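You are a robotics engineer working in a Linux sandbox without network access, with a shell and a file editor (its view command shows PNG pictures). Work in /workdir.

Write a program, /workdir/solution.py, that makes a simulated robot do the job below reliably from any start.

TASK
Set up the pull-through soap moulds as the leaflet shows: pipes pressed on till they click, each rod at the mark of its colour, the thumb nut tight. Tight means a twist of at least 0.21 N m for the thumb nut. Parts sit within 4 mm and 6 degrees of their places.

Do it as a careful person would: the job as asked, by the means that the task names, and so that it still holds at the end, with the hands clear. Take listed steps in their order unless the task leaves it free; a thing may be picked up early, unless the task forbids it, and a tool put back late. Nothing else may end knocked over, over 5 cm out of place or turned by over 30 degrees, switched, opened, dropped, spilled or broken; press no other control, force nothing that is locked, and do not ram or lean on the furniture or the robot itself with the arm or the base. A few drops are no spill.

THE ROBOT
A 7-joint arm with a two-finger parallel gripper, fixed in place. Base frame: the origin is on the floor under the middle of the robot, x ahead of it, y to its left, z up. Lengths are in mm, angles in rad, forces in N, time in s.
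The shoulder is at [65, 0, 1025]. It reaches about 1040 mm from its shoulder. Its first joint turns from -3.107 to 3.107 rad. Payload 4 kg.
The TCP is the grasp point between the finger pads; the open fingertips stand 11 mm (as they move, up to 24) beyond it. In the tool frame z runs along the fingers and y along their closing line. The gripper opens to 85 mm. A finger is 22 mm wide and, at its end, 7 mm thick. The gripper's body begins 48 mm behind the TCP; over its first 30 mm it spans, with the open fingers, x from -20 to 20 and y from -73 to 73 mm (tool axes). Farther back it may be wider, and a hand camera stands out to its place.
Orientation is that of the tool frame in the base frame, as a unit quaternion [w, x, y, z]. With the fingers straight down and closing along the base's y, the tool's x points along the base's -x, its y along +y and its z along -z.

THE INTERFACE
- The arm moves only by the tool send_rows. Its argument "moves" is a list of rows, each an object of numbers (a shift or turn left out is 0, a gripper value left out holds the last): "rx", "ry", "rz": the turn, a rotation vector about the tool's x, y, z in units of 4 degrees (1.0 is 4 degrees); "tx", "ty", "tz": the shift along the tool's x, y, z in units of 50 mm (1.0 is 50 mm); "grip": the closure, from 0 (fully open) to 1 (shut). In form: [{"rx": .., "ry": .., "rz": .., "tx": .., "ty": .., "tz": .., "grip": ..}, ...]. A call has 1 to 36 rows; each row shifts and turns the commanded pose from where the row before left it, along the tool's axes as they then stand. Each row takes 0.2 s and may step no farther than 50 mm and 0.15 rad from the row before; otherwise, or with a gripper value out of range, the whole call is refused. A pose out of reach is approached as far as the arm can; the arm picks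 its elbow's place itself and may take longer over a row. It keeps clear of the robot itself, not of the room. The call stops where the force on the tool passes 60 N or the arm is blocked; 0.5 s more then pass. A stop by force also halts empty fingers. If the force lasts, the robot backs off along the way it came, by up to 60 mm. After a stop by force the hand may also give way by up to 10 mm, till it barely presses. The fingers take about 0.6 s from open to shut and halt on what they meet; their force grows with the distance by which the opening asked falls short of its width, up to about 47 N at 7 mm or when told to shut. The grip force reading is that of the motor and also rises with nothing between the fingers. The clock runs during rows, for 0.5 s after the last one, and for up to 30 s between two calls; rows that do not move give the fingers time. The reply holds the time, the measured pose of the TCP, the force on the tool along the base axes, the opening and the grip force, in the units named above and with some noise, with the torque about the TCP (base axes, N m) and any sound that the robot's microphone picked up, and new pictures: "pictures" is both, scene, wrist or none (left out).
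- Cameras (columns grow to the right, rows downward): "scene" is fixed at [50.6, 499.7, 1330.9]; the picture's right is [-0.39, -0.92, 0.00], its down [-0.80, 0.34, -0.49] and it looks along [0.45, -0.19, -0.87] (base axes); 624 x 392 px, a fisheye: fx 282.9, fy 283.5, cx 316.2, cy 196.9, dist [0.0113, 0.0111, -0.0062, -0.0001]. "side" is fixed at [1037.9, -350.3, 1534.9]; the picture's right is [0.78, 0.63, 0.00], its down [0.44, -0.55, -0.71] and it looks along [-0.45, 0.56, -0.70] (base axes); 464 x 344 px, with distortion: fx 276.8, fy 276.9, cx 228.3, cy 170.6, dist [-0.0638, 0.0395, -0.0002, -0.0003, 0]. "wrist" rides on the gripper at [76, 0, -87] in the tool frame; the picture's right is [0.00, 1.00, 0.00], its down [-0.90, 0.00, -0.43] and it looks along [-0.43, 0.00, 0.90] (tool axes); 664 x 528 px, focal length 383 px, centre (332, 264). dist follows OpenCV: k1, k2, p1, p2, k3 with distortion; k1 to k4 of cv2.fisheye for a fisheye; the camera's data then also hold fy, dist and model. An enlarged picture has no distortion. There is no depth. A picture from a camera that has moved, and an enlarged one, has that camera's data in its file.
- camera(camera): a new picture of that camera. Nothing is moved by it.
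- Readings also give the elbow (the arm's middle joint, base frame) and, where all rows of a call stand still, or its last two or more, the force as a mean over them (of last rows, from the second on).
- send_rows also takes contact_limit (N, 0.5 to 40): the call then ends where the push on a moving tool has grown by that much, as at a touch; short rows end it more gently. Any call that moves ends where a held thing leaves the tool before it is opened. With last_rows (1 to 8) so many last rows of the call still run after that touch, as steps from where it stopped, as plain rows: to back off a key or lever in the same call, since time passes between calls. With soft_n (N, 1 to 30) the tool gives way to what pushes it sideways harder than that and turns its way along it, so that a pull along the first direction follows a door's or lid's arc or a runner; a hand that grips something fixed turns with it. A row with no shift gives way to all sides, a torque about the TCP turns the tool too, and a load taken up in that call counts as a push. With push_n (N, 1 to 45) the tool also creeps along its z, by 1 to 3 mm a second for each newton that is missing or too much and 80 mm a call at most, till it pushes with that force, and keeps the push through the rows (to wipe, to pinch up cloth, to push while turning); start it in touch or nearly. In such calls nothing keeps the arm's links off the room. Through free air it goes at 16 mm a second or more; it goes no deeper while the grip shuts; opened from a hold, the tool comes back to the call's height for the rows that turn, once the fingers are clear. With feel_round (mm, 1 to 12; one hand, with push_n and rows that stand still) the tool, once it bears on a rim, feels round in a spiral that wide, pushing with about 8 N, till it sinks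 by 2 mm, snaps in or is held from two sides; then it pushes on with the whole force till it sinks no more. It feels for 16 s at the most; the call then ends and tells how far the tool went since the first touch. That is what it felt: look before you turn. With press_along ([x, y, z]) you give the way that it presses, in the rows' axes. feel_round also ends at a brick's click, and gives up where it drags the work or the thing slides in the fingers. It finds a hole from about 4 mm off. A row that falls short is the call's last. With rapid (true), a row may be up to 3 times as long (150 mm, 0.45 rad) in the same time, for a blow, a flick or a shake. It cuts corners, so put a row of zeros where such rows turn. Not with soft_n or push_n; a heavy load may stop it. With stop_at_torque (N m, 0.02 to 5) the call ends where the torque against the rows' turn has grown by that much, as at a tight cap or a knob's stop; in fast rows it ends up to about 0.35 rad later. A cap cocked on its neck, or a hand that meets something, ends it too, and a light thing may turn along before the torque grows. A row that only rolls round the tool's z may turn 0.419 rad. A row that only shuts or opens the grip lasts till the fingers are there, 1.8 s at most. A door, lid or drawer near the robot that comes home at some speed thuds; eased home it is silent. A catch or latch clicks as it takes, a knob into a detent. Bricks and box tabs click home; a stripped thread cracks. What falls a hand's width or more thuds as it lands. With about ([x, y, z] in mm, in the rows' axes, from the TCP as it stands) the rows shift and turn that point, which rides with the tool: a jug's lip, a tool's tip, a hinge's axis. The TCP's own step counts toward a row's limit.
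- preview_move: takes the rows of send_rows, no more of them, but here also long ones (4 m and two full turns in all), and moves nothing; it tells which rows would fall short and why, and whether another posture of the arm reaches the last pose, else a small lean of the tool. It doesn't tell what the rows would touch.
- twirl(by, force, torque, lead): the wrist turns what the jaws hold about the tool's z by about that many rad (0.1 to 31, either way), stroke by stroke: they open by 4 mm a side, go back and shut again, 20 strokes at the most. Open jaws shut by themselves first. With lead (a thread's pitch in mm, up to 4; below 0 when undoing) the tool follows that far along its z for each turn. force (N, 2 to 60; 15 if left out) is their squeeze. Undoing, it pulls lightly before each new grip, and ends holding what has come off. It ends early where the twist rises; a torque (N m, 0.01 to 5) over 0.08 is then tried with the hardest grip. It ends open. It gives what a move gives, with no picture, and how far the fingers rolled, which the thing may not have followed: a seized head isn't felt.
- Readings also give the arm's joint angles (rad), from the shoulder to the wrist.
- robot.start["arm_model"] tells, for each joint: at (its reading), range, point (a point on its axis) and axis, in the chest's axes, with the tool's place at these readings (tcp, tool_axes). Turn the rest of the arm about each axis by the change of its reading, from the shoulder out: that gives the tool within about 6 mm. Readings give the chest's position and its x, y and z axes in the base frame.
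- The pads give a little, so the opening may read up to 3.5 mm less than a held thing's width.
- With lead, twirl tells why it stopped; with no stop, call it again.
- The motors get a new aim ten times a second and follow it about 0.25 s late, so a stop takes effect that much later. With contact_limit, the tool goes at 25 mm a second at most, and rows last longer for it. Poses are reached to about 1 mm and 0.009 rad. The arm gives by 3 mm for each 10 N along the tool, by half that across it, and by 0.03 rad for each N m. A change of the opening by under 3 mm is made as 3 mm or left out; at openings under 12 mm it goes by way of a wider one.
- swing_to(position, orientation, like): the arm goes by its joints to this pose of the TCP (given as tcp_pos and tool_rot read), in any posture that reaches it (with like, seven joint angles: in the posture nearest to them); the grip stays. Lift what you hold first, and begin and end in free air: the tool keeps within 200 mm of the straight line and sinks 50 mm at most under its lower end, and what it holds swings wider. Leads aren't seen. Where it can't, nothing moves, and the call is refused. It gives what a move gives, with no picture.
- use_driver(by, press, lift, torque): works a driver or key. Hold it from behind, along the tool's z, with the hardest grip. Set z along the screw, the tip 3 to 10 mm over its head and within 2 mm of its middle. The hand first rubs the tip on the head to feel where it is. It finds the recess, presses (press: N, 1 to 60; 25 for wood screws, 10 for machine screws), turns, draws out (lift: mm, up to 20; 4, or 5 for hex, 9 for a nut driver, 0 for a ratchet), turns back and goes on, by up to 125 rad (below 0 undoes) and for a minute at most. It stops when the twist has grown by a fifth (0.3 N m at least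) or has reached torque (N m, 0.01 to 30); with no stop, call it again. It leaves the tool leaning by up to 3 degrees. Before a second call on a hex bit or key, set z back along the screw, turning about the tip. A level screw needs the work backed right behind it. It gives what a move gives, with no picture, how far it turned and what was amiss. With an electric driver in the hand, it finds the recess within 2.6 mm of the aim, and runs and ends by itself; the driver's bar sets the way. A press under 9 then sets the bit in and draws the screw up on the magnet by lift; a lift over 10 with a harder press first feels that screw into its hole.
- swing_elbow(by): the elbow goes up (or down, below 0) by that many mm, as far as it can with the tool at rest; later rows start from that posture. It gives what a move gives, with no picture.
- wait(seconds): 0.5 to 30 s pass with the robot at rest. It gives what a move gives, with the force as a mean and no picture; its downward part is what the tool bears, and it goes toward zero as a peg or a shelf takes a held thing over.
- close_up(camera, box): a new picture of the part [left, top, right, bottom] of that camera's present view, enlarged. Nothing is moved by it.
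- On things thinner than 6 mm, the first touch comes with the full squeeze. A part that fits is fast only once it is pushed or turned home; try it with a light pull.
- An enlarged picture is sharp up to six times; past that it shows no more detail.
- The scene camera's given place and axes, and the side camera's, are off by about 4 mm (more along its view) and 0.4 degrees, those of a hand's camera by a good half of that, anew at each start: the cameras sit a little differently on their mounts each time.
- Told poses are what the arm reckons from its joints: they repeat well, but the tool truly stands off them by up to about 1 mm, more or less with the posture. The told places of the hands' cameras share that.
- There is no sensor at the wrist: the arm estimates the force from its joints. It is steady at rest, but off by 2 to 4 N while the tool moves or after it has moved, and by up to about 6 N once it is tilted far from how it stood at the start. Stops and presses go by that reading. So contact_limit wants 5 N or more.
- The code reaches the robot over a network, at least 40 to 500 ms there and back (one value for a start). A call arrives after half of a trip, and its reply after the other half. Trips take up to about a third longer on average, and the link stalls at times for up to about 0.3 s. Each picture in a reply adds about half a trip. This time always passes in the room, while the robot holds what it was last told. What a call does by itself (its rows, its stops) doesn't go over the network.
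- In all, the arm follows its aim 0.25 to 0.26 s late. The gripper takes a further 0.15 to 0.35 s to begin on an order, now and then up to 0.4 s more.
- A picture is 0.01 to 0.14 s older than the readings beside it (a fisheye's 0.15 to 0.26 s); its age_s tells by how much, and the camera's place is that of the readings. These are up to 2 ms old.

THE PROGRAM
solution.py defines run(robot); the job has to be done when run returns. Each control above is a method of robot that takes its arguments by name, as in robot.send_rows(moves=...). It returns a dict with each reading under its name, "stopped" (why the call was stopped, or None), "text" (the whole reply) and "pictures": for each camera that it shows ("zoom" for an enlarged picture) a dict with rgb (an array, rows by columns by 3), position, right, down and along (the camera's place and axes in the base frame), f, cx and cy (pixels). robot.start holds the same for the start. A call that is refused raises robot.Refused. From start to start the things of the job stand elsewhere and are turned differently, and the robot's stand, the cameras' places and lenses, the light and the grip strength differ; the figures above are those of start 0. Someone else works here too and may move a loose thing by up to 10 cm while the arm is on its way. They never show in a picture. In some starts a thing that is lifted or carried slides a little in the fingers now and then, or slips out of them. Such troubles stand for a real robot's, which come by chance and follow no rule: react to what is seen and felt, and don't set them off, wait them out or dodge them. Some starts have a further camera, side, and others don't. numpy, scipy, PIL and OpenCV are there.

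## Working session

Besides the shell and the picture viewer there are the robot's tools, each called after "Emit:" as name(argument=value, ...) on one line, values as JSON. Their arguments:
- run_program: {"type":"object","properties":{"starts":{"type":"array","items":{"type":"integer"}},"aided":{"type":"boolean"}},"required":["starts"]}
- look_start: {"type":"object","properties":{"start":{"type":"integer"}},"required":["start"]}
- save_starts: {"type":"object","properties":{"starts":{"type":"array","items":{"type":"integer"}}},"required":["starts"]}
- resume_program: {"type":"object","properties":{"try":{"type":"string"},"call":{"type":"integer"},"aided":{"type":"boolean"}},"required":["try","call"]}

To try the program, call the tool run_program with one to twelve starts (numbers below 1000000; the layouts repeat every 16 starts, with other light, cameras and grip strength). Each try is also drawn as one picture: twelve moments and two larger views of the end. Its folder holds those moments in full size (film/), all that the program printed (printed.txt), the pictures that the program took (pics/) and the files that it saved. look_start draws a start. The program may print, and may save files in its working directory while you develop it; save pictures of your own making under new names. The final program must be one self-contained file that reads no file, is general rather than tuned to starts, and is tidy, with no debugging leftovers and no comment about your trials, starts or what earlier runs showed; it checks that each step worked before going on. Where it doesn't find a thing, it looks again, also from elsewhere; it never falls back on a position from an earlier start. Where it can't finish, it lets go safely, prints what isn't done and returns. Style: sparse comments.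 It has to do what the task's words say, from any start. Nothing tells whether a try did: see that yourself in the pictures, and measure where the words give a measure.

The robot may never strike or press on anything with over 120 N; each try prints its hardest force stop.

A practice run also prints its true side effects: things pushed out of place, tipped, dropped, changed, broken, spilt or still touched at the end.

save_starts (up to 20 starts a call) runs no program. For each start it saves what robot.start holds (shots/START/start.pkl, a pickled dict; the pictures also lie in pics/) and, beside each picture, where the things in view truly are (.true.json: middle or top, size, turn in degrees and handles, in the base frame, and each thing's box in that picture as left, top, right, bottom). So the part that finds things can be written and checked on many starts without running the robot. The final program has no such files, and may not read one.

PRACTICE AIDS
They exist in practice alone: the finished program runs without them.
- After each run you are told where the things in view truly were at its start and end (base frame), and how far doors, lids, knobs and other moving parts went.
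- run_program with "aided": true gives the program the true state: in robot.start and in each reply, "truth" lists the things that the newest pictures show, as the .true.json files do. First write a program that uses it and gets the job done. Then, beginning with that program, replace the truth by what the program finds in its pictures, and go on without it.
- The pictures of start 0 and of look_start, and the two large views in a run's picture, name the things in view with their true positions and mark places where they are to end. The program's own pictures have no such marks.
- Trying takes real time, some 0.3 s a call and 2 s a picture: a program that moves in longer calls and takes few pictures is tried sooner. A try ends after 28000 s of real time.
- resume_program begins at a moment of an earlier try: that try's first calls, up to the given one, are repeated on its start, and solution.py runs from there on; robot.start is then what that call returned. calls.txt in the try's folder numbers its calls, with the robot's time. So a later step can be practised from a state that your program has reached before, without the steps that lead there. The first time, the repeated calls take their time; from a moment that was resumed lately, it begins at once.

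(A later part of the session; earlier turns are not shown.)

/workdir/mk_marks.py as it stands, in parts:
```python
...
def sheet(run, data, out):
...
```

Emit:
run_program(starts=[167,174,175,177,178,179,180,181,182,183,184,185], aided=false)

```text
start 167: the program ran to its end; ended at 1162 s after 461 calls; force stops 0; side effects: none; picture: runs/060_start167/film.png
truly, at the start (base frame, mm): column stand middle [548.0, 0.0, 832.0], turned -149.0 degrees; pipe bung middle [350.0, 122.0, 755.0], turned -21.0 degrees; pipe bung middle [568.0, 471.0, 755.0], turned -108.0 degrees; pipe bung middle [430.0, 472.0, 755.0], turned -33.0 degrees; pink pull rod middle [574.0, -352.0, 822.0], turned 27.0 degrees; green pull rod middle [575.0, -235.0, 822.0], turned -82.0 degrees; brown pull rod middle [587.0, -539.0, 755.0], turned -137.0 degrees; three-armed yoke middle [443.0, -314.0, 764.0], turned -82.0 degrees; clear pipe middle [452.0, 214.0, 776.0], turned -156.0 degrees; clear pipe middle [496.0, 325.0, 808.0], turned -90.0 degrees; clear pipe middle [627.0, 371.0, 776.0], turned -105.0 degrees; thumb nut middle [383.0, -444.0, 758.0], turned -3.0 degrees; pull rod board middle [486.0, -323.0, 749.0], turned -82.0 degrees
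truly, at the end (base frame, mm): column stand middle [548.0, 0.0, 832.0], turned -149.0 degrees; pipe bung middle [577.0, -50.0, 773.0], turned -62.0 degrees; pipe bung middle [576.0, 50.0, 773.0], turned -135.0 degrees; pipe bung middle [490.0, -2.0, 773.0], turned 139.0 degrees; pink pull rod middle [578.0, -49.0, 862.0], turned 56.0 degrees; green pull rod middle [576.0, 51.0, 862.0], turned -45.0 degrees; brown pull rod middle [490.0, -2.0, 862.0], turned -118.0 degrees; three-armed yoke middle [557.0, 17.0, 902.0], turned -29.0 degrees; clear pipe middle [577.0, -50.0, 836.0], turned 111.0 degrees; clear pipe middle [576.0, 50.0, 836.0], turned -113.0 degrees; clear pipe middle [490.0, -2.0, 836.0], turned 90.0 degrees; thumb nut middle [548.0, 0.0, 918.0], turned 44.0 degrees; pull-through mould leaflet middle [863.0, -20.0, 873.0], turned -105.0 degrees
the pipe is not where it was
Done: pipes clicked on, rods at their marks, yoke on, thumb nut tight.

start 174: the program ran to its end; ended at 1255 s after 541 calls; force stops 0; side effects: none; picture: runs/060_start174/film.png
truly, at the start (base frame, mm): column stand middle [470.0, -96.0, 832.0], turned 10.0 degrees; pipe bung middle [243.0, 65.0, 759.0], turned 98.0 degrees; pipe bung middle [251.0, -41.0, 755.0], turned -97.0 degrees; pipe bung middle [499.0, 182.0, 763.0], turned 173.0 degrees; pink pull rod middle [491.0, -433.0, 822.0], turned -94.0 degrees; green pull rod middle [475.0, -328.0, 822.0], turned -173.0 degrees; brown pull rod middle [466.0, -654.0, 755.0], turned -173.0 degrees; three-armed yoke middle [351.0, -408.0, 764.0], turned -94.0 degrees; clear pipe middle [311.0, 258.0, 775.0], turned 125.0 degrees; clear pipe middle [403.0, 228.0, 808.0], turned -93.0 degrees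; clear pipe middle [498.0, 265.0, 776.0], turned -135.0 degrees; thumb nut middle [303.0, -526.0, 758.0], turned 145.0 degrees; pull rod board middle [391.0, -426.0, 749.0], turned -94.0 degrees
truly, at the end (base frame, mm): column stand middle [470.0, -96.0, 832.0], turned 10.0 degrees; pipe bung middle [425.0, -133.0, 773.0], turned 89.0 degrees; pipe bung middle [524.0, -116.0, 773.0], turned 179.0 degrees; pipe bung middle [459.0, -39.0, 773.0], turned -160.0 degrees; pink pull rod middle [460.0, -40.0, 862.0], turned -54.0 degrees; green pull rod middle [425.0, -133.0, 862.0], turned -156.0 degrees; brown pull rod middle [523.0, -116.0, 862.0], turned -153.0 degrees; three-armed yoke middle [467.0, -78.0, 902.0], turned 10.0 degrees; clear pipe middle [524.0, -116.0, 836.0], turned 120.0 degrees; clear pipe middle [459.0, -39.0, 836.0], turned -160.0 degrees; clear pipe middle [425.0, -133.0, 836.0], turned -172.0 degrees; thumb nut middle [470.0, -96.0, 918.0], turned -177.0 degrees; pull-through mould leaflet middle [767.0, -120.0, 873.0], turned -78.0 degrees
the brown rod is not where it was
Done: pipes clicked on, rods at their marks, yoke on, thumb nut tight.

start 175: the program ran to its end; ended at 914 s after 465 calls; force stops 0; side effects: none; picture: runs/060_start175/film.png
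truly, at the start (base frame, mm): column stand middle [523.0, -93.0, 832.0], turned -114.0 degrees; pipe bung middle [301.0, -86.0, 755.0], turned -111.0 degrees; pipe bung middle [515.0, 104.0, 760.0], turned -45.0 degrees; pipe bung middle [330.0, 147.0, 761.0], turned -18.0 degrees; pink pull rod middle [642.0, -381.0, 814.0], turned 6.0 degrees; green pull rod middle [540.0, -297.0, 822.0], turned -145.0 degrees; brown pull rod middle [560.0, -472.0, 822.0], turned 137.0 degrees; three-armed yoke middle [406.0, -362.0, 764.0], turned -92.0 degrees; clear pipe middle [364.0, 263.0, 776.0], turned 3.0 degrees; clear pipe middle [447.0, 287.0, 808.0], turned -102.0 degrees; clear pipe middle [551.0, 275.0, 776.0], turned -33.0 degrees; thumb nut middle [360.0, -518.0, 750.0], turned 88.0 degrees; pull rod board middle [446.0, -378.0, 749.0], turned -92.0 degrees
truly, at the end (base frame, mm): column stand middle [523.0, -93.0, 832.0], turned -114.0 degrees; pipe bung middle [575.0, -117.0, 773.0], turned -78.0 degrees; pipe bung middle [475.0, -127.0, 773.0], turned -123.0 degrees; pipe bung middle [516.0, -35.0, 773.0], turned 7.0 degrees; pink pull rod middle [574.0, -118.0, 862.0], turned 26.0 degrees; green pull rod middle [517.0, -35.0, 862.0], turned -111.0 degrees; brown pull rod middle [475.0, -127.0, 862.0], turned 156.0 degrees; three-armed yoke middle [540.0, -101.0, 902.0], turned -115.0 degrees; clear pipe middle [575.0, -117.0, 836.0], turned 155.0 degrees; clear pipe middle [516.0, -35.0, 836.0], turned -167.0 degrees; clear pipe middle [475.0, -127.0, 836.0], turned 70.0 degrees; thumb nut middle [523.0, -93.0, 918.0], turned 122.0 degrees; pull-through mould leaflet middle [817.0, -120.0, 873.0], turned -80.0 degrees
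the pipe is not where it was
Done: pipes clicked on, rods at their marks, yoke on, thumb nut tight.

start 177: the program ran to its end; ended at 1270 s after 574 calls; force stops 0; side effects: none; picture: runs/060_start177/film.png
truly, at the start (base frame, mm): column stand middle [490.0, 79.0, 832.0], turned -98.0 degrees; pipe bung middle [442.0, 557.0, 755.0], turned -86.0 degrees; pipe bung middle [322.0, 195.0, 755.0], turned 173.0 degrees; pipe bung middle [398.0, 288.0, 763.0], turned 79.0 degrees; pink pull rod middle [481.0, -228.0, 822.0], turned 36.0 degrees; green pull rod middle [443.0, 0.0, 770.0], turned -31.0 degrees; brown pull rod middle [520.0, -296.0, 822.0], turned -89.0 degrees; three-armed yoke middle [355.0, -218.0, 764.0], turned -79.0 degrees; clear pipe middle [313.0, 494.0, 772.0], turned 159.0 degrees; clear pipe middle [396.0, 425.0, 808.0], turned -90.0 degrees; clear pipe middle [597.0, 483.0, 768.0], turned -154.0 degrees; thumb nut middle [333.0, -362.0, 753.0], turned -80.0 degrees; pipe board middle [396.0, 375.0, 744.0], turned -90.0 degrees
truly, at the end (base frame, mm): column stand middle [490.0, 79.0, 832.0], turned -98.0 degrees; pipe bung middle [454.0, 33.0, 773.0], turned 140.0 degrees; pipe bung middle [468.0, 133.0, 773.0], turned -164.0 degrees; pipe bung middle [547.0, 71.0, 773.0], turned -9.0 degrees; pink pull rod middle [548.0, 70.0, 862.0], turned 77.0 degrees; green pull rod middle [469.0, 133.0, 862.0], turned -44.0 degrees; brown pull rod middle [454.0, 33.0, 862.0], turned -57.0 degrees; three-armed yoke middle [483.0, 96.0, 902.0], turned 22.0 degrees; clear pipe middle [547.0, 71.0, 836.0], turned -27.0 degrees; clear pipe middle [454.0, 33.0, 836.0], turned 147.0 degrees; clear pipe middle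 [468.0, 133.0, 836.0], turned 167.0 degrees; thumb nut middle [490.0, 79.0, 918.0], turned 3.0 degrees; pull-through mould leaflet middle [759.0, 41.0, 873.0], turned -87.0 degrees
the pipe is not where it was
the pipe has slipped out of the fingers
the yoke has slipped out of the fingers
found no way for the arm
found no way for the arm
Done: pipes clicked on, rods at their marks, yoke on, thumb nut tight.

start 178: the program ran to its end; ended at 1189 s after 473 calls; force stops 0; side effects: none; picture: runs/060_start178/film.png
truly, at the start (base frame, mm): column stand middle [546.0, 70.0, 832.0], turned -90.0 degrees; pipe bung middle [542.0, 228.0, 755.0], turned 28.0 degrees; pipe bung middle [432.0, 547.0, 755.0], turned -146.0 degrees; pipe bung middle [337.0, 175.0, 755.0], turned 57.0 degrees; pink pull rod middle [700.0, -212.0, 755.0], turned -47.0 degrees; green pull rod middle [539.0, -82.0, 814.0], turned -83.0 degrees; brown pull rod middle [539.0, -319.0, 822.0], turned -92.0 degrees; three-armed yoke middle [401.0, -225.0, 764.0], turned -92.0 degrees; clear pipe middle [319.0, 409.0, 776.0], turned -40.0 degrees; clear pipe middle [446.0, 425.0, 808.0], turned -90.0 degrees; clear pipe middle [572.0, 331.0, 776.0], turned 132.0 degrees; thumb nut middle [490.0, -415.0, 750.0], turned 175.0 degrees; pull rod board middle [441.0, -241.0, 749.0], turned -92.0 degrees
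truly, at the end (base frame, mm): column stand middle [546.0, 70.0, 832.0], turned -90.0 degrees; pipe bung middle [603.0, 70.0, 773.0], turned -56.0 degrees; pipe bung middle [517.0, 20.0, 773.0], turned 0.0 degrees; pipe bung middle [516.0, 120.0, 773.0], turned 98.0 degrees; pink pull rod middle [604.0, 70.0, 862.0], turned 135.0 degrees; green pull rod middle [517.0, 120.0, 862.0], turned -65.0 degrees; brown pull rod middle [516.0, 19.0, 862.0], turned -54.0 degrees; three-armed yoke middle [566.0, 70.0, 902.0], turned -90.0 degrees; clear pipe middle [517.0, 20.0, 836.0], turned 159.0 degrees; clear pipe middle [603.0, 70.0, 836.0], turned -134.0 degrees; clear pipe middle [516.0, 120.0, 836.0], turned 72.0 degrees; thumb nut middle [546.0, 70.0, 918.0], turned -148.0 degrees; pull-through mould leaflet middle [822.0, 104.0, 873.0], turned -83.0 degrees
the pipe is not where it was
Done: pipes clicked on, rods at their marks, yoke on, thumb nut tight.

start 179: the program ran to its end; ended at 1163 s after 460 calls; force stops 0; side effects: none; picture: runs/060_start179/film.png
truly, at the start (base frame, mm): column stand middle [407.0, 455.0, 832.0], turned -68.0 degrees; pipe bung middle [201.0, 394.0, 755.0], turned -126.0 degrees; pipe bung middle [292.0, 650.0, 760.0], turned 20.0 degrees; pipe bung middle [198.0, 835.0, 755.0], turned -103.0 degrees; pink pull rod middle [687.0, 251.0, 822.0], turned 175.0 degrees; green pull rod middle [613.0, 301.0, 822.0], turned -124.0 degrees; brown pull rod middle [711.0, 159.0, 822.0], turned -74.0 degrees; three-armed yoke middle [561.0, 146.0, 764.0], turned -49.0 degrees; clear pipe middle [50.0, 486.0, 776.0], turned 50.0 degrees; clear pipe middle [97.0, 635.0, 808.0], turned -49.0 degrees;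 clear pipe middle [166.0, 696.0, 808.0], turned -49.0 degrees; thumb nut middle [636.0, 92.0, 758.0], turned -49.0 degrees; pull rod board middle [602.0, 162.0, 749.0], turned -49.0 degrees; pipe board middle [130.0, 597.0, 744.0], turned -49.0 degrees
truly, at the end (base frame, mm): column stand middle [407.0, 455.0, 832.0], turned -68.0 degrees; pipe bung middle [362.0, 490.0, 773.0], turned -109.0 degrees; pipe bung middle [460.0, 476.0, 773.0], turned -52.0 degrees; pipe bung middle [398.0, 397.0, 773.0], turned 124.0 degrees; pink pull rod middle [459.0, 476.0, 862.0], turned -160.0 degrees; green pull rod middle [362.0, 491.0, 862.0], turned -91.0 degrees; brown pull rod middle [397.0, 397.0, 862.0], turned -41.0 degrees; three-armed yoke middle [424.0, 461.0, 902.0], turned -68.0 degrees; clear pipe middle [398.0, 397.0, 836.0], turned 151.0 degrees; clear pipe middle [460.0, 476.0, 836.0], turned -91.0 degrees; clear pipe middle [362.0, 490.0, 836.0], turned -37.0 degrees; thumb nut middle [407.0, 455.0, 918.0], turned -23.0 degrees; pull-through mould leaflet middle [646.0, 629.0, 873.0], turned -49.0 degrees
the fingers missed the bung
the bung is not where it was
the pipe is not where it was
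the bung sits askew in the hand
Done: pipes clicked on, rods at their marks, yoke on, thumb nut tight.

start 180: the program ran to its end; ended at 1017 s after 486 calls; force stops 0; side effects: none; picture: runs/060_start180/film.png
truly, at the start (base frame, mm): column stand middle [496.0, -33.0, 832.0], turned -86.0 degrees; pipe bung middle [277.0, -27.0, 755.0], turned 24.0 degrees; pipe bung middle [350.0, 159.0, 755.0], turned -123.0 degrees; pipe bung middle [504.0, 138.0, 755.0], turned 66.0 degrees; pink pull rod middle [496.0, -354.0, 822.0], turned -85.0 degrees; green pull rod middle [485.0, -128.0, 769.0], turned 5.0 degrees; brown pull rod middle [515.0, -441.0, 822.0], turned -123.0 degrees; three-armed yoke middle [355.0, -351.0, 764.0], turned -85.0 degrees; clear pipe middle [282.0, 345.0, 776.0], turned 88.0 degrees; clear pipe middle [410.0, 338.0, 808.0], turned -97.0 degrees; clear pipe middle [511.0, 312.0, 776.0], turned 103.0 degrees; thumb nut middle [421.0, -508.0, 750.0], turned 116.0 degrees; pull rod board middle [397.0, -363.0, 749.0], turned -85.0 degrees; pull-through mould leaflet middle [754.0, -57.0, 873.0], turned -94.0 degrees; face cloth middle [690.0, -539.0, 747.0], its own corners [[679.0, -590.0, 748.0], [846.0, -677.0, 764.0], [604.0, -515.0, 748.0], [567.0, -380.0, 743.0]], 61% lying open
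truly, at the end (base frame, mm): column stand middle [496.0, -33.0, 832.0], turned -86.0 degrees; pipe bung middle [471.0, -85.0, 773.0], turned -32.0 degrees; pipe bung middle [463.0, 15.0, 773.0], turned -72.0 degrees; pipe bung middle [554.0, -28.0, 773.0], turned 7.0 degrees; pink pull rod middle [554.0, -28.0, 862.0], turned -41.0 degrees; green pull rod middle [463.0, 16.0, 862.0], turned 145.0 degrees; brown pull rod middle [471.0, -84.0, 862.0], turned -84.0 degrees; three-armed yoke middle [516.0, -31.0, 902.0], turned -86.0 degrees; clear pipe middle [471.0, -85.0, 836.0], turned -91.0 degrees; clear pipe middle [554.0, -28.0, 836.0], turned -140.0 degrees; clear pipe middle [463.0, 15.0, 836.0], turned 159.0 degrees; thumb nut middle [496.0, -33.0, 918.0], turned 144.0 degrees; pull-through mould leaflet middle [754.0, -57.0, 873.0], turned -94.0 degrees
Done: pipes clicked on, rods at their marks, yoke on, thumb nut tight.

start 181: the program ran to its end; ended at 1043 s after 509 calls; force stops 0; side effects: none; picture: runs/060_start181/film.png
truly, at the start (base frame, mm): column stand middle [435.0, 446.0, 832.0], turned -47.0 degrees; pipe bung middle [364.0, 278.0, 755.0], turned 76.0 degrees; pipe bung middle [72.0, 595.0, 763.0], turned -45.0 degrees; pipe bung middle [13.0, 519.0, 755.0], turned -70.0 degrees; pink pull rod middle [678.0, 187.0, 822.0], turned 116.0 degrees; green pull rod middle [540.0, 395.0, 770.0], turned 44.0 degrees; brown pull rod middle [834.0, 74.0, 755.0], turned -134.0 degrees; three-armed yoke middle [561.0, 135.0, 764.0], turned -49.0 degrees; clear pipe middle [193.0, 450.0, 768.0], turned -27.0 degrees; clear pipe middle [121.0, 651.0, 808.0], turned -45.0 degrees; clear pipe middle [186.0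, 716.0, 808.0], turned -45.0 degrees; thumb nut middle [669.0, 72.0, 758.0], turned 153.0 degrees; pipe board middle [156.0, 616.0, 744.0], turned -45.0 degrees
truly, at the end (base frame, mm): column stand middle [435.0, 446.0, 832.0], turned -47.0 degrees; pipe bung middle [447.0, 389.0, 773.0], turned 4.0 degrees; pipe bung middle [477.0, 485.0, 773.0], turned -139.0 degrees; pipe bung middle [380.0, 464.0, 773.0], turned -53.0 degrees; pink pull rod middle [478.0, 484.0, 862.0], turned 147.0 degrees; green pull rod middle [381.0, 465.0, 862.0], turned -68.0 degrees; brown pull rod middle [447.0, 390.0, 862.0], turned -147.0 degrees; three-armed yoke middle [449.0, 459.0, 902.0], turned -48.0 degrees; clear pipe middle [447.0, 389.0, 836.0], turned -44.0 degrees; clear pipe middle [477.0, 485.0, 836.0], turned -75.0 degrees; clear pipe middle [380.0, 464.0, 836.0], turned -91.0 degrees; thumb nut middle [435.0, 446.0, 918.0], turned 169.0 degrees; pull-through mould leaflet middle [651.0, 645.0, 873.0], turned -28.0 degrees
Done: pipes clicked on, rods at their marks, yoke on, thumb nut tight.

start 182: the program ran to its end; ended at 1161 s after 554 calls; force stops 0; side effects: none; picture: runs/060_start182/film.png
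truly, at the start (base frame, mm): column stand middle [393.0, 472.0, 832.0], turned 133.0 degrees; pipe bung middle [-50.0, 751.0, 755.0], turned 54.0 degrees; pipe bung middle [322.0, 305.0, 755.0], turned -40.0 degrees; pipe bung middle [353.0, 668.0, 755.0], turned 142.0 degrees; pink pull rod middle [638.0, 293.0, 822.0], turned -180.0 degrees; green pull rod middle [510.0, 367.0, 814.0], turned 135.0 degrees; brown pull rod middle [703.0, 253.0, 822.0], turned -124.0 degrees; three-armed yoke middle [513.0, 202.0, 764.0], turned -45.0 degrees; clear pipe middle [60.0, 569.0, 776.0], turned 99.0 degrees; clear pipe middle [86.0, 687.0, 808.0], turned -45.0 degrees; clear pipe middle [163.0, 842.0, 768.0], turned -125.0 degrees; thumb nut middle [658.0, 145.0, 750.0], turned -154.0 degrees
truly, at the end (base frame, mm): column stand middle [393.0, 472.0, 832.0], turned 133.0 degrees; pipe bung middle [351.0, 432.0, 773.0], turned 135.0 degrees; pipe bung middle [448.0, 455.0, 773.0], turned -59.0 degrees; pipe bung middle [380.0, 528.0, 773.0], turned 139.0 degrees; pink pull rod middle [352.0, 432.0, 862.0], turned -144.0 degrees; green pull rod middle [450.0, 455.0, 862.0], turned 141.0 degrees; brown pull rod middle [380.0, 528.0, 862.0], turned -92.0 degrees; three-armed yoke middle [390.0, 491.0, 902.0], turned 14.0 degrees; clear pipe middle [351.0, 432.0, 836.0], turned -82.0 degrees; clear pipe middle [380.0, 528.0, 836.0], turned -58.0 degrees; clear pipe middle [448.0, 455.0, 836.0], turned -68.0 degrees; thumb nut middle [393.0, 472.0, 918.0], turned -124.0 degrees; pull-through mould leaflet middle [553.0, 696.0, 873.0], turned -42.0 degrees
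the pipe is not where it was
the pipe could not be made out in the hand
the pipe has slipped out of the fingers
the nut has slipped out of the fingers
Done: pipes clicked on, rods at their marks, yoke on, thumb nut tight.

start 183: the program ran to its end; ended at 998 s after 446 calls; force stops 0; side effects: none; picture: runs/060_start183/film.png
truly, at the start (base frame, mm): column stand middle [548.0, 0.0, 832.0], turned -149.0 degrees; pipe bung middle [350.0, 122.0, 755.0], turned -21.0 degrees; pipe bung middle [568.0, 471.0, 755.0], turned -108.0 degrees; pipe bung middle [430.0, 472.0, 755.0], turned -33.0 degrees; pink pull rod middle [574.0, -352.0, 822.0], turned 27.0 degrees; green pull rod middle [575.0, -235.0, 822.0], turned -82.0 degrees; brown pull rod middle [587.0, -539.0, 755.0], turned -137.0 degrees; three-armed yoke middle [443.0, -314.0, 764.0], turned -82.0 degrees; clear pipe middle [452.0, 214.0, 776.0], turned -156.0 degrees; clear pipe middle [496.0, 325.0, 808.0], turned -90.0 degrees; clear pipe middle [627.0, 371.0, 776.0], turned -105.0 degrees; thumb nut middle [383.0, -444.0, 758.0], turned -3.0 degrees; pipe board middle [496.0, 275.0, 744.0], turned -90.0 degrees
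truly, at the end (base frame, mm): column stand middle [548.0, 0.0, 832.0], turned -149.0 degrees; pipe bung middle [491.0, -1.0, 773.0], turned 89.0 degrees; pipe bung middle [576.0, 50.0, 773.0], turned -140.0 degrees; pipe bung middle [578.0, -49.0, 773.0], turned -92.0 degrees; pink pull rod middle [578.0, -50.0, 862.0], turned 60.0 degrees; green pull rod middle [576.0, 50.0, 862.0], turned -52.0 degrees; brown pull rod middle [492.0, -2.0, 862.0], turned -142.0 degrees; three-armed yoke middle [558.0, 17.0, 902.0], turned -29.0 degrees; clear pipe middle [578.0, -49.0, 836.0], turned 108.0 degrees; clear pipe middle [576.0, 50.0, 836.0], turned -112.0 degrees; clear pipe middle [491.0, -1.0, 836.0], turned 99.0 degrees; thumb nut middle [548.0, 0.0, 918.0], turned 43.0 degrees; pull-through mould leaflet middle [863.0, -20.0, 873.0], turned -105.0 degrees
Done: pipes clicked on, rods at their marks, yoke on, thumb nut tight.

start 184: the program ran to its end; ended at 1123 s after 454 calls; force stops 0; side effects: none; picture: runs/060_start184/film.png
truly, at the start (base frame, mm): column stand middle [530.0, -106.0, 832.0], turned -7.0 degrees; pipe bung middle [441.0, 157.0, 763.0], turned 36.0 degrees; pipe bung middle [529.0, 385.0, 755.0], turned -50.0 degrees; pipe bung middle [310.0, -11.0, 755.0], turned -146.0 degrees; pink pull rod middle [579.0, -394.0, 822.0], turned -114.0 degrees; green pull rod middle [549.0, -305.0, 822.0], turned -91.0 degrees; brown pull rod middle [538.0, -471.0, 822.0], turned -79.0 degrees; three-armed yoke middle [407.0, -363.0, 764.0], turned -91.0 degrees; clear pipe middle [374.0, 357.0, 774.0], turned 28.0 degrees; clear pipe middle [437.0, 287.0, 808.0], turned -94.0 degrees; clear pipe middle [559.0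, 172.0, 776.0], turned 37.0 degrees; thumb nut middle [398.0, -508.0, 753.0], turned -173.0 degrees; pull rod board middle [448.0, -378.0, 749.0], turned -91.0 degrees; pull-through mould leaflet middle [764.0, -124.0, 873.0], turned -91.0 degrees
truly, at the end (base frame, mm): column stand middle [530.0, -106.0, 832.0], turned -7.0 degrees; pipe bung middle [477.0, -128.0, 773.0], turned -102.0 degrees; pipe bung middle [536.0, -48.0, 773.0], turned -47.0 degrees; pipe bung middle [576.0, -140.0, 773.0], turned 143.0 degrees; pink pull rod middle [536.0, -49.0, 862.0], turned -82.0 degrees; green pull rod middle [477.0, -128.0, 862.0], turned -81.0 degrees; brown pull rod middle [577.0, -140.0, 862.0], turned -51.0 degrees; three-armed yoke middle [545.0, -118.0, 902.0], turned -127.0 degrees; clear pipe middle [576.0, -140.0, 836.0], turned 71.0 degrees; clear pipe middle [536.0, -48.0, 836.0], turned -85.0 degrees; clear pipe middle [477.0, -129.0, 836.0], turned 50.0 degrees; thumb nut middle [530.0, -106.0, 918.0], turned -162.0 degrees; pull-through mould leaflet middle [764.0, -124.0, 873.0], turned -91.0 degrees
Done: pipes clicked on, rods at their marks, yoke on, thumb nut tight.

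start 185: the program ran to its end; ended at 1213 s after 595 calls; force stops 0; side effects: none; picture: runs/060_start185/film.png
truly, at the start (base frame, mm): column stand middle [525.0, 17.0, 832.0], turned 111.0 degrees; pipe bung middle [320.0, 78.0, 755.0], turned 142.0 degrees; pipe bung middle [314.0, -37.0, 755.0], turned 147.0 degrees; pipe bung middle [598.0, 450.0, 755.0], turned 29.0 degrees; pink pull rod middle [677.0, -331.0, 814.0], turned -80.0 degrees; green pull rod middle [545.0, -106.0, 770.0], turned -7.0 degrees; brown pull rod middle [543.0, -538.0, 755.0], turned 143.0 degrees; three-armed yoke middle [396.0, -310.0, 764.0], turned -90.0 degrees; clear pipe middle [277.0, 357.0, 768.0], turned 80.0 degrees; clear pipe middle [408.0, 326.0, 776.0], turned -154.0 degrees; clear pipe middle [545.0, 234.0, 776.0], turned 178.0 degrees; thumb nut middle [417.0, -400.0, 758.0], turned -90.0 degrees; pipe board middle [446.0, 275.0, 744.0], turned -90.0 degrees
truly, at the end (base frame, mm): column stand middle [525.0, 17.0, 832.0], turned 111.0 degrees; pipe bung middle [470.0, -4.0, 773.0], turned 11.0 degrees; pipe bung middle [569.0, -19.0, 773.0], turned 162.0 degrees; pipe bung middle [533.0, 74.0, 773.0], turned 27.0 degrees; pink pull rod middle [470.0, -3.0, 862.0], turned -54.0 degrees; green pull rod middle [570.0, -18.0, 862.0], turned -76.0 degrees; brown pull rod middle [533.0, 74.0, 862.0], turned -74.0 degrees; three-armed yoke middle [540.0, 6.0, 902.0], turned -129.0 degrees; clear pipe middle [569.0, -19.0, 836.0], turned -98.0 degrees; clear pipe middle [470.0, -4.0, 836.0], turned -86.0 degrees; clear pipe middle [533.0, 74.0, 836.0], turned -133.0 degrees; thumb nut middle [525.0, 17.0, 918.0], turned -69.0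 degrees; pull-through mould leaflet middle [815.0, -57.0, 873.0], turned -83.0 degrees; pipe board middle [446.0, 275.0, 744.0], turned -90.0 degrees
the bung lies otherwise than it seemed
Done: pipes clicked on, rods at their marks, yoke on, thumb nut tight.
```

```bash
cd /workdir; cp solution.py sol_060.py; rm -rf src_old11; cp -r src src_old11; python3 -c "
import mk_marks
mk_marks.sheet('060', {167:((548,0),(578,-49),(576,51),(490,-2)),174:((470,-96),(460,-40),(425,-133),(523,-116)),175:((523,-93),(574,-118),(517,-35),(475,-127)),177:((490,79),(548,70),(469,133),(454,33)),178:((546,70),(604,70),(517,120),(516,19)),179:((407,455),(459,476),(362,491),(397,397)),180:((496,-33),(554,-28),(463,16),(471,-84)),181:((435,446),(478,484),(381,465),(447,390)),182:((393,472),(352,432),(450,455),(380,528)),183:((548,0),(578,-50),(576,50),(492,-2)),184:((530,-106),(536,-49),(477,-128),(577,-140)),185:((525,17),(470,-3),(570,-18),(533,74))}, 'v/marks060.png')"; grep -n "#" solution.py | cut -c1-140; grep -n "open(\|import " solution.py
```

```text
42:# ---------------------------------------------------------------- poses
104:# ---------------------------------------------------------------- solids
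208:# ---------------------------------------------------------------- the hand
243:# ---------------------------------------------------------------- kinematics
342:# ---------------------------------------------------------------- the room
357:        self.front, self.walls = np.zeros(3), np.zeros((0, 3))  # inward normal and offset
435:# ---------------------------------------------------------------- the arm
633:# ---------------------------------------------------------------- how the parts look
676:# Red over green, green over blue and brightness, as logs against the bench's wood; then the spreads.
706:# The ways a thing comes to rest: tilt, height of its anchor over the bench, step and period of its turn.
750:# ---------------------------------------------------------------- pictures
864:# ---------------------------------------------------------------- fitting and finding
1037:# ---------------------------------------------------------------- looking
1309:# ---------------------------------------------------------------- choosing grips
1317:# Holds, the best first: pitch of the fingers against the axis, height on the axis, depth of the tips past that.
1333:# Where a part ends on the stand: off the middle, up, and how far above that it first meets something.
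1502:# ---------------------------------------------------------------- the job
1537:    # Taking and setting down
1664:    # Fitting
1768:    # Deciding what to do next
6:import contextlib
7:import functools
8:import itertools
9:from dataclasses import dataclass
11:import cv2
12:import numpy as np
13:from numpy.linalg import inv, norm
14:from scipy.spatial.transform import Rotation
```

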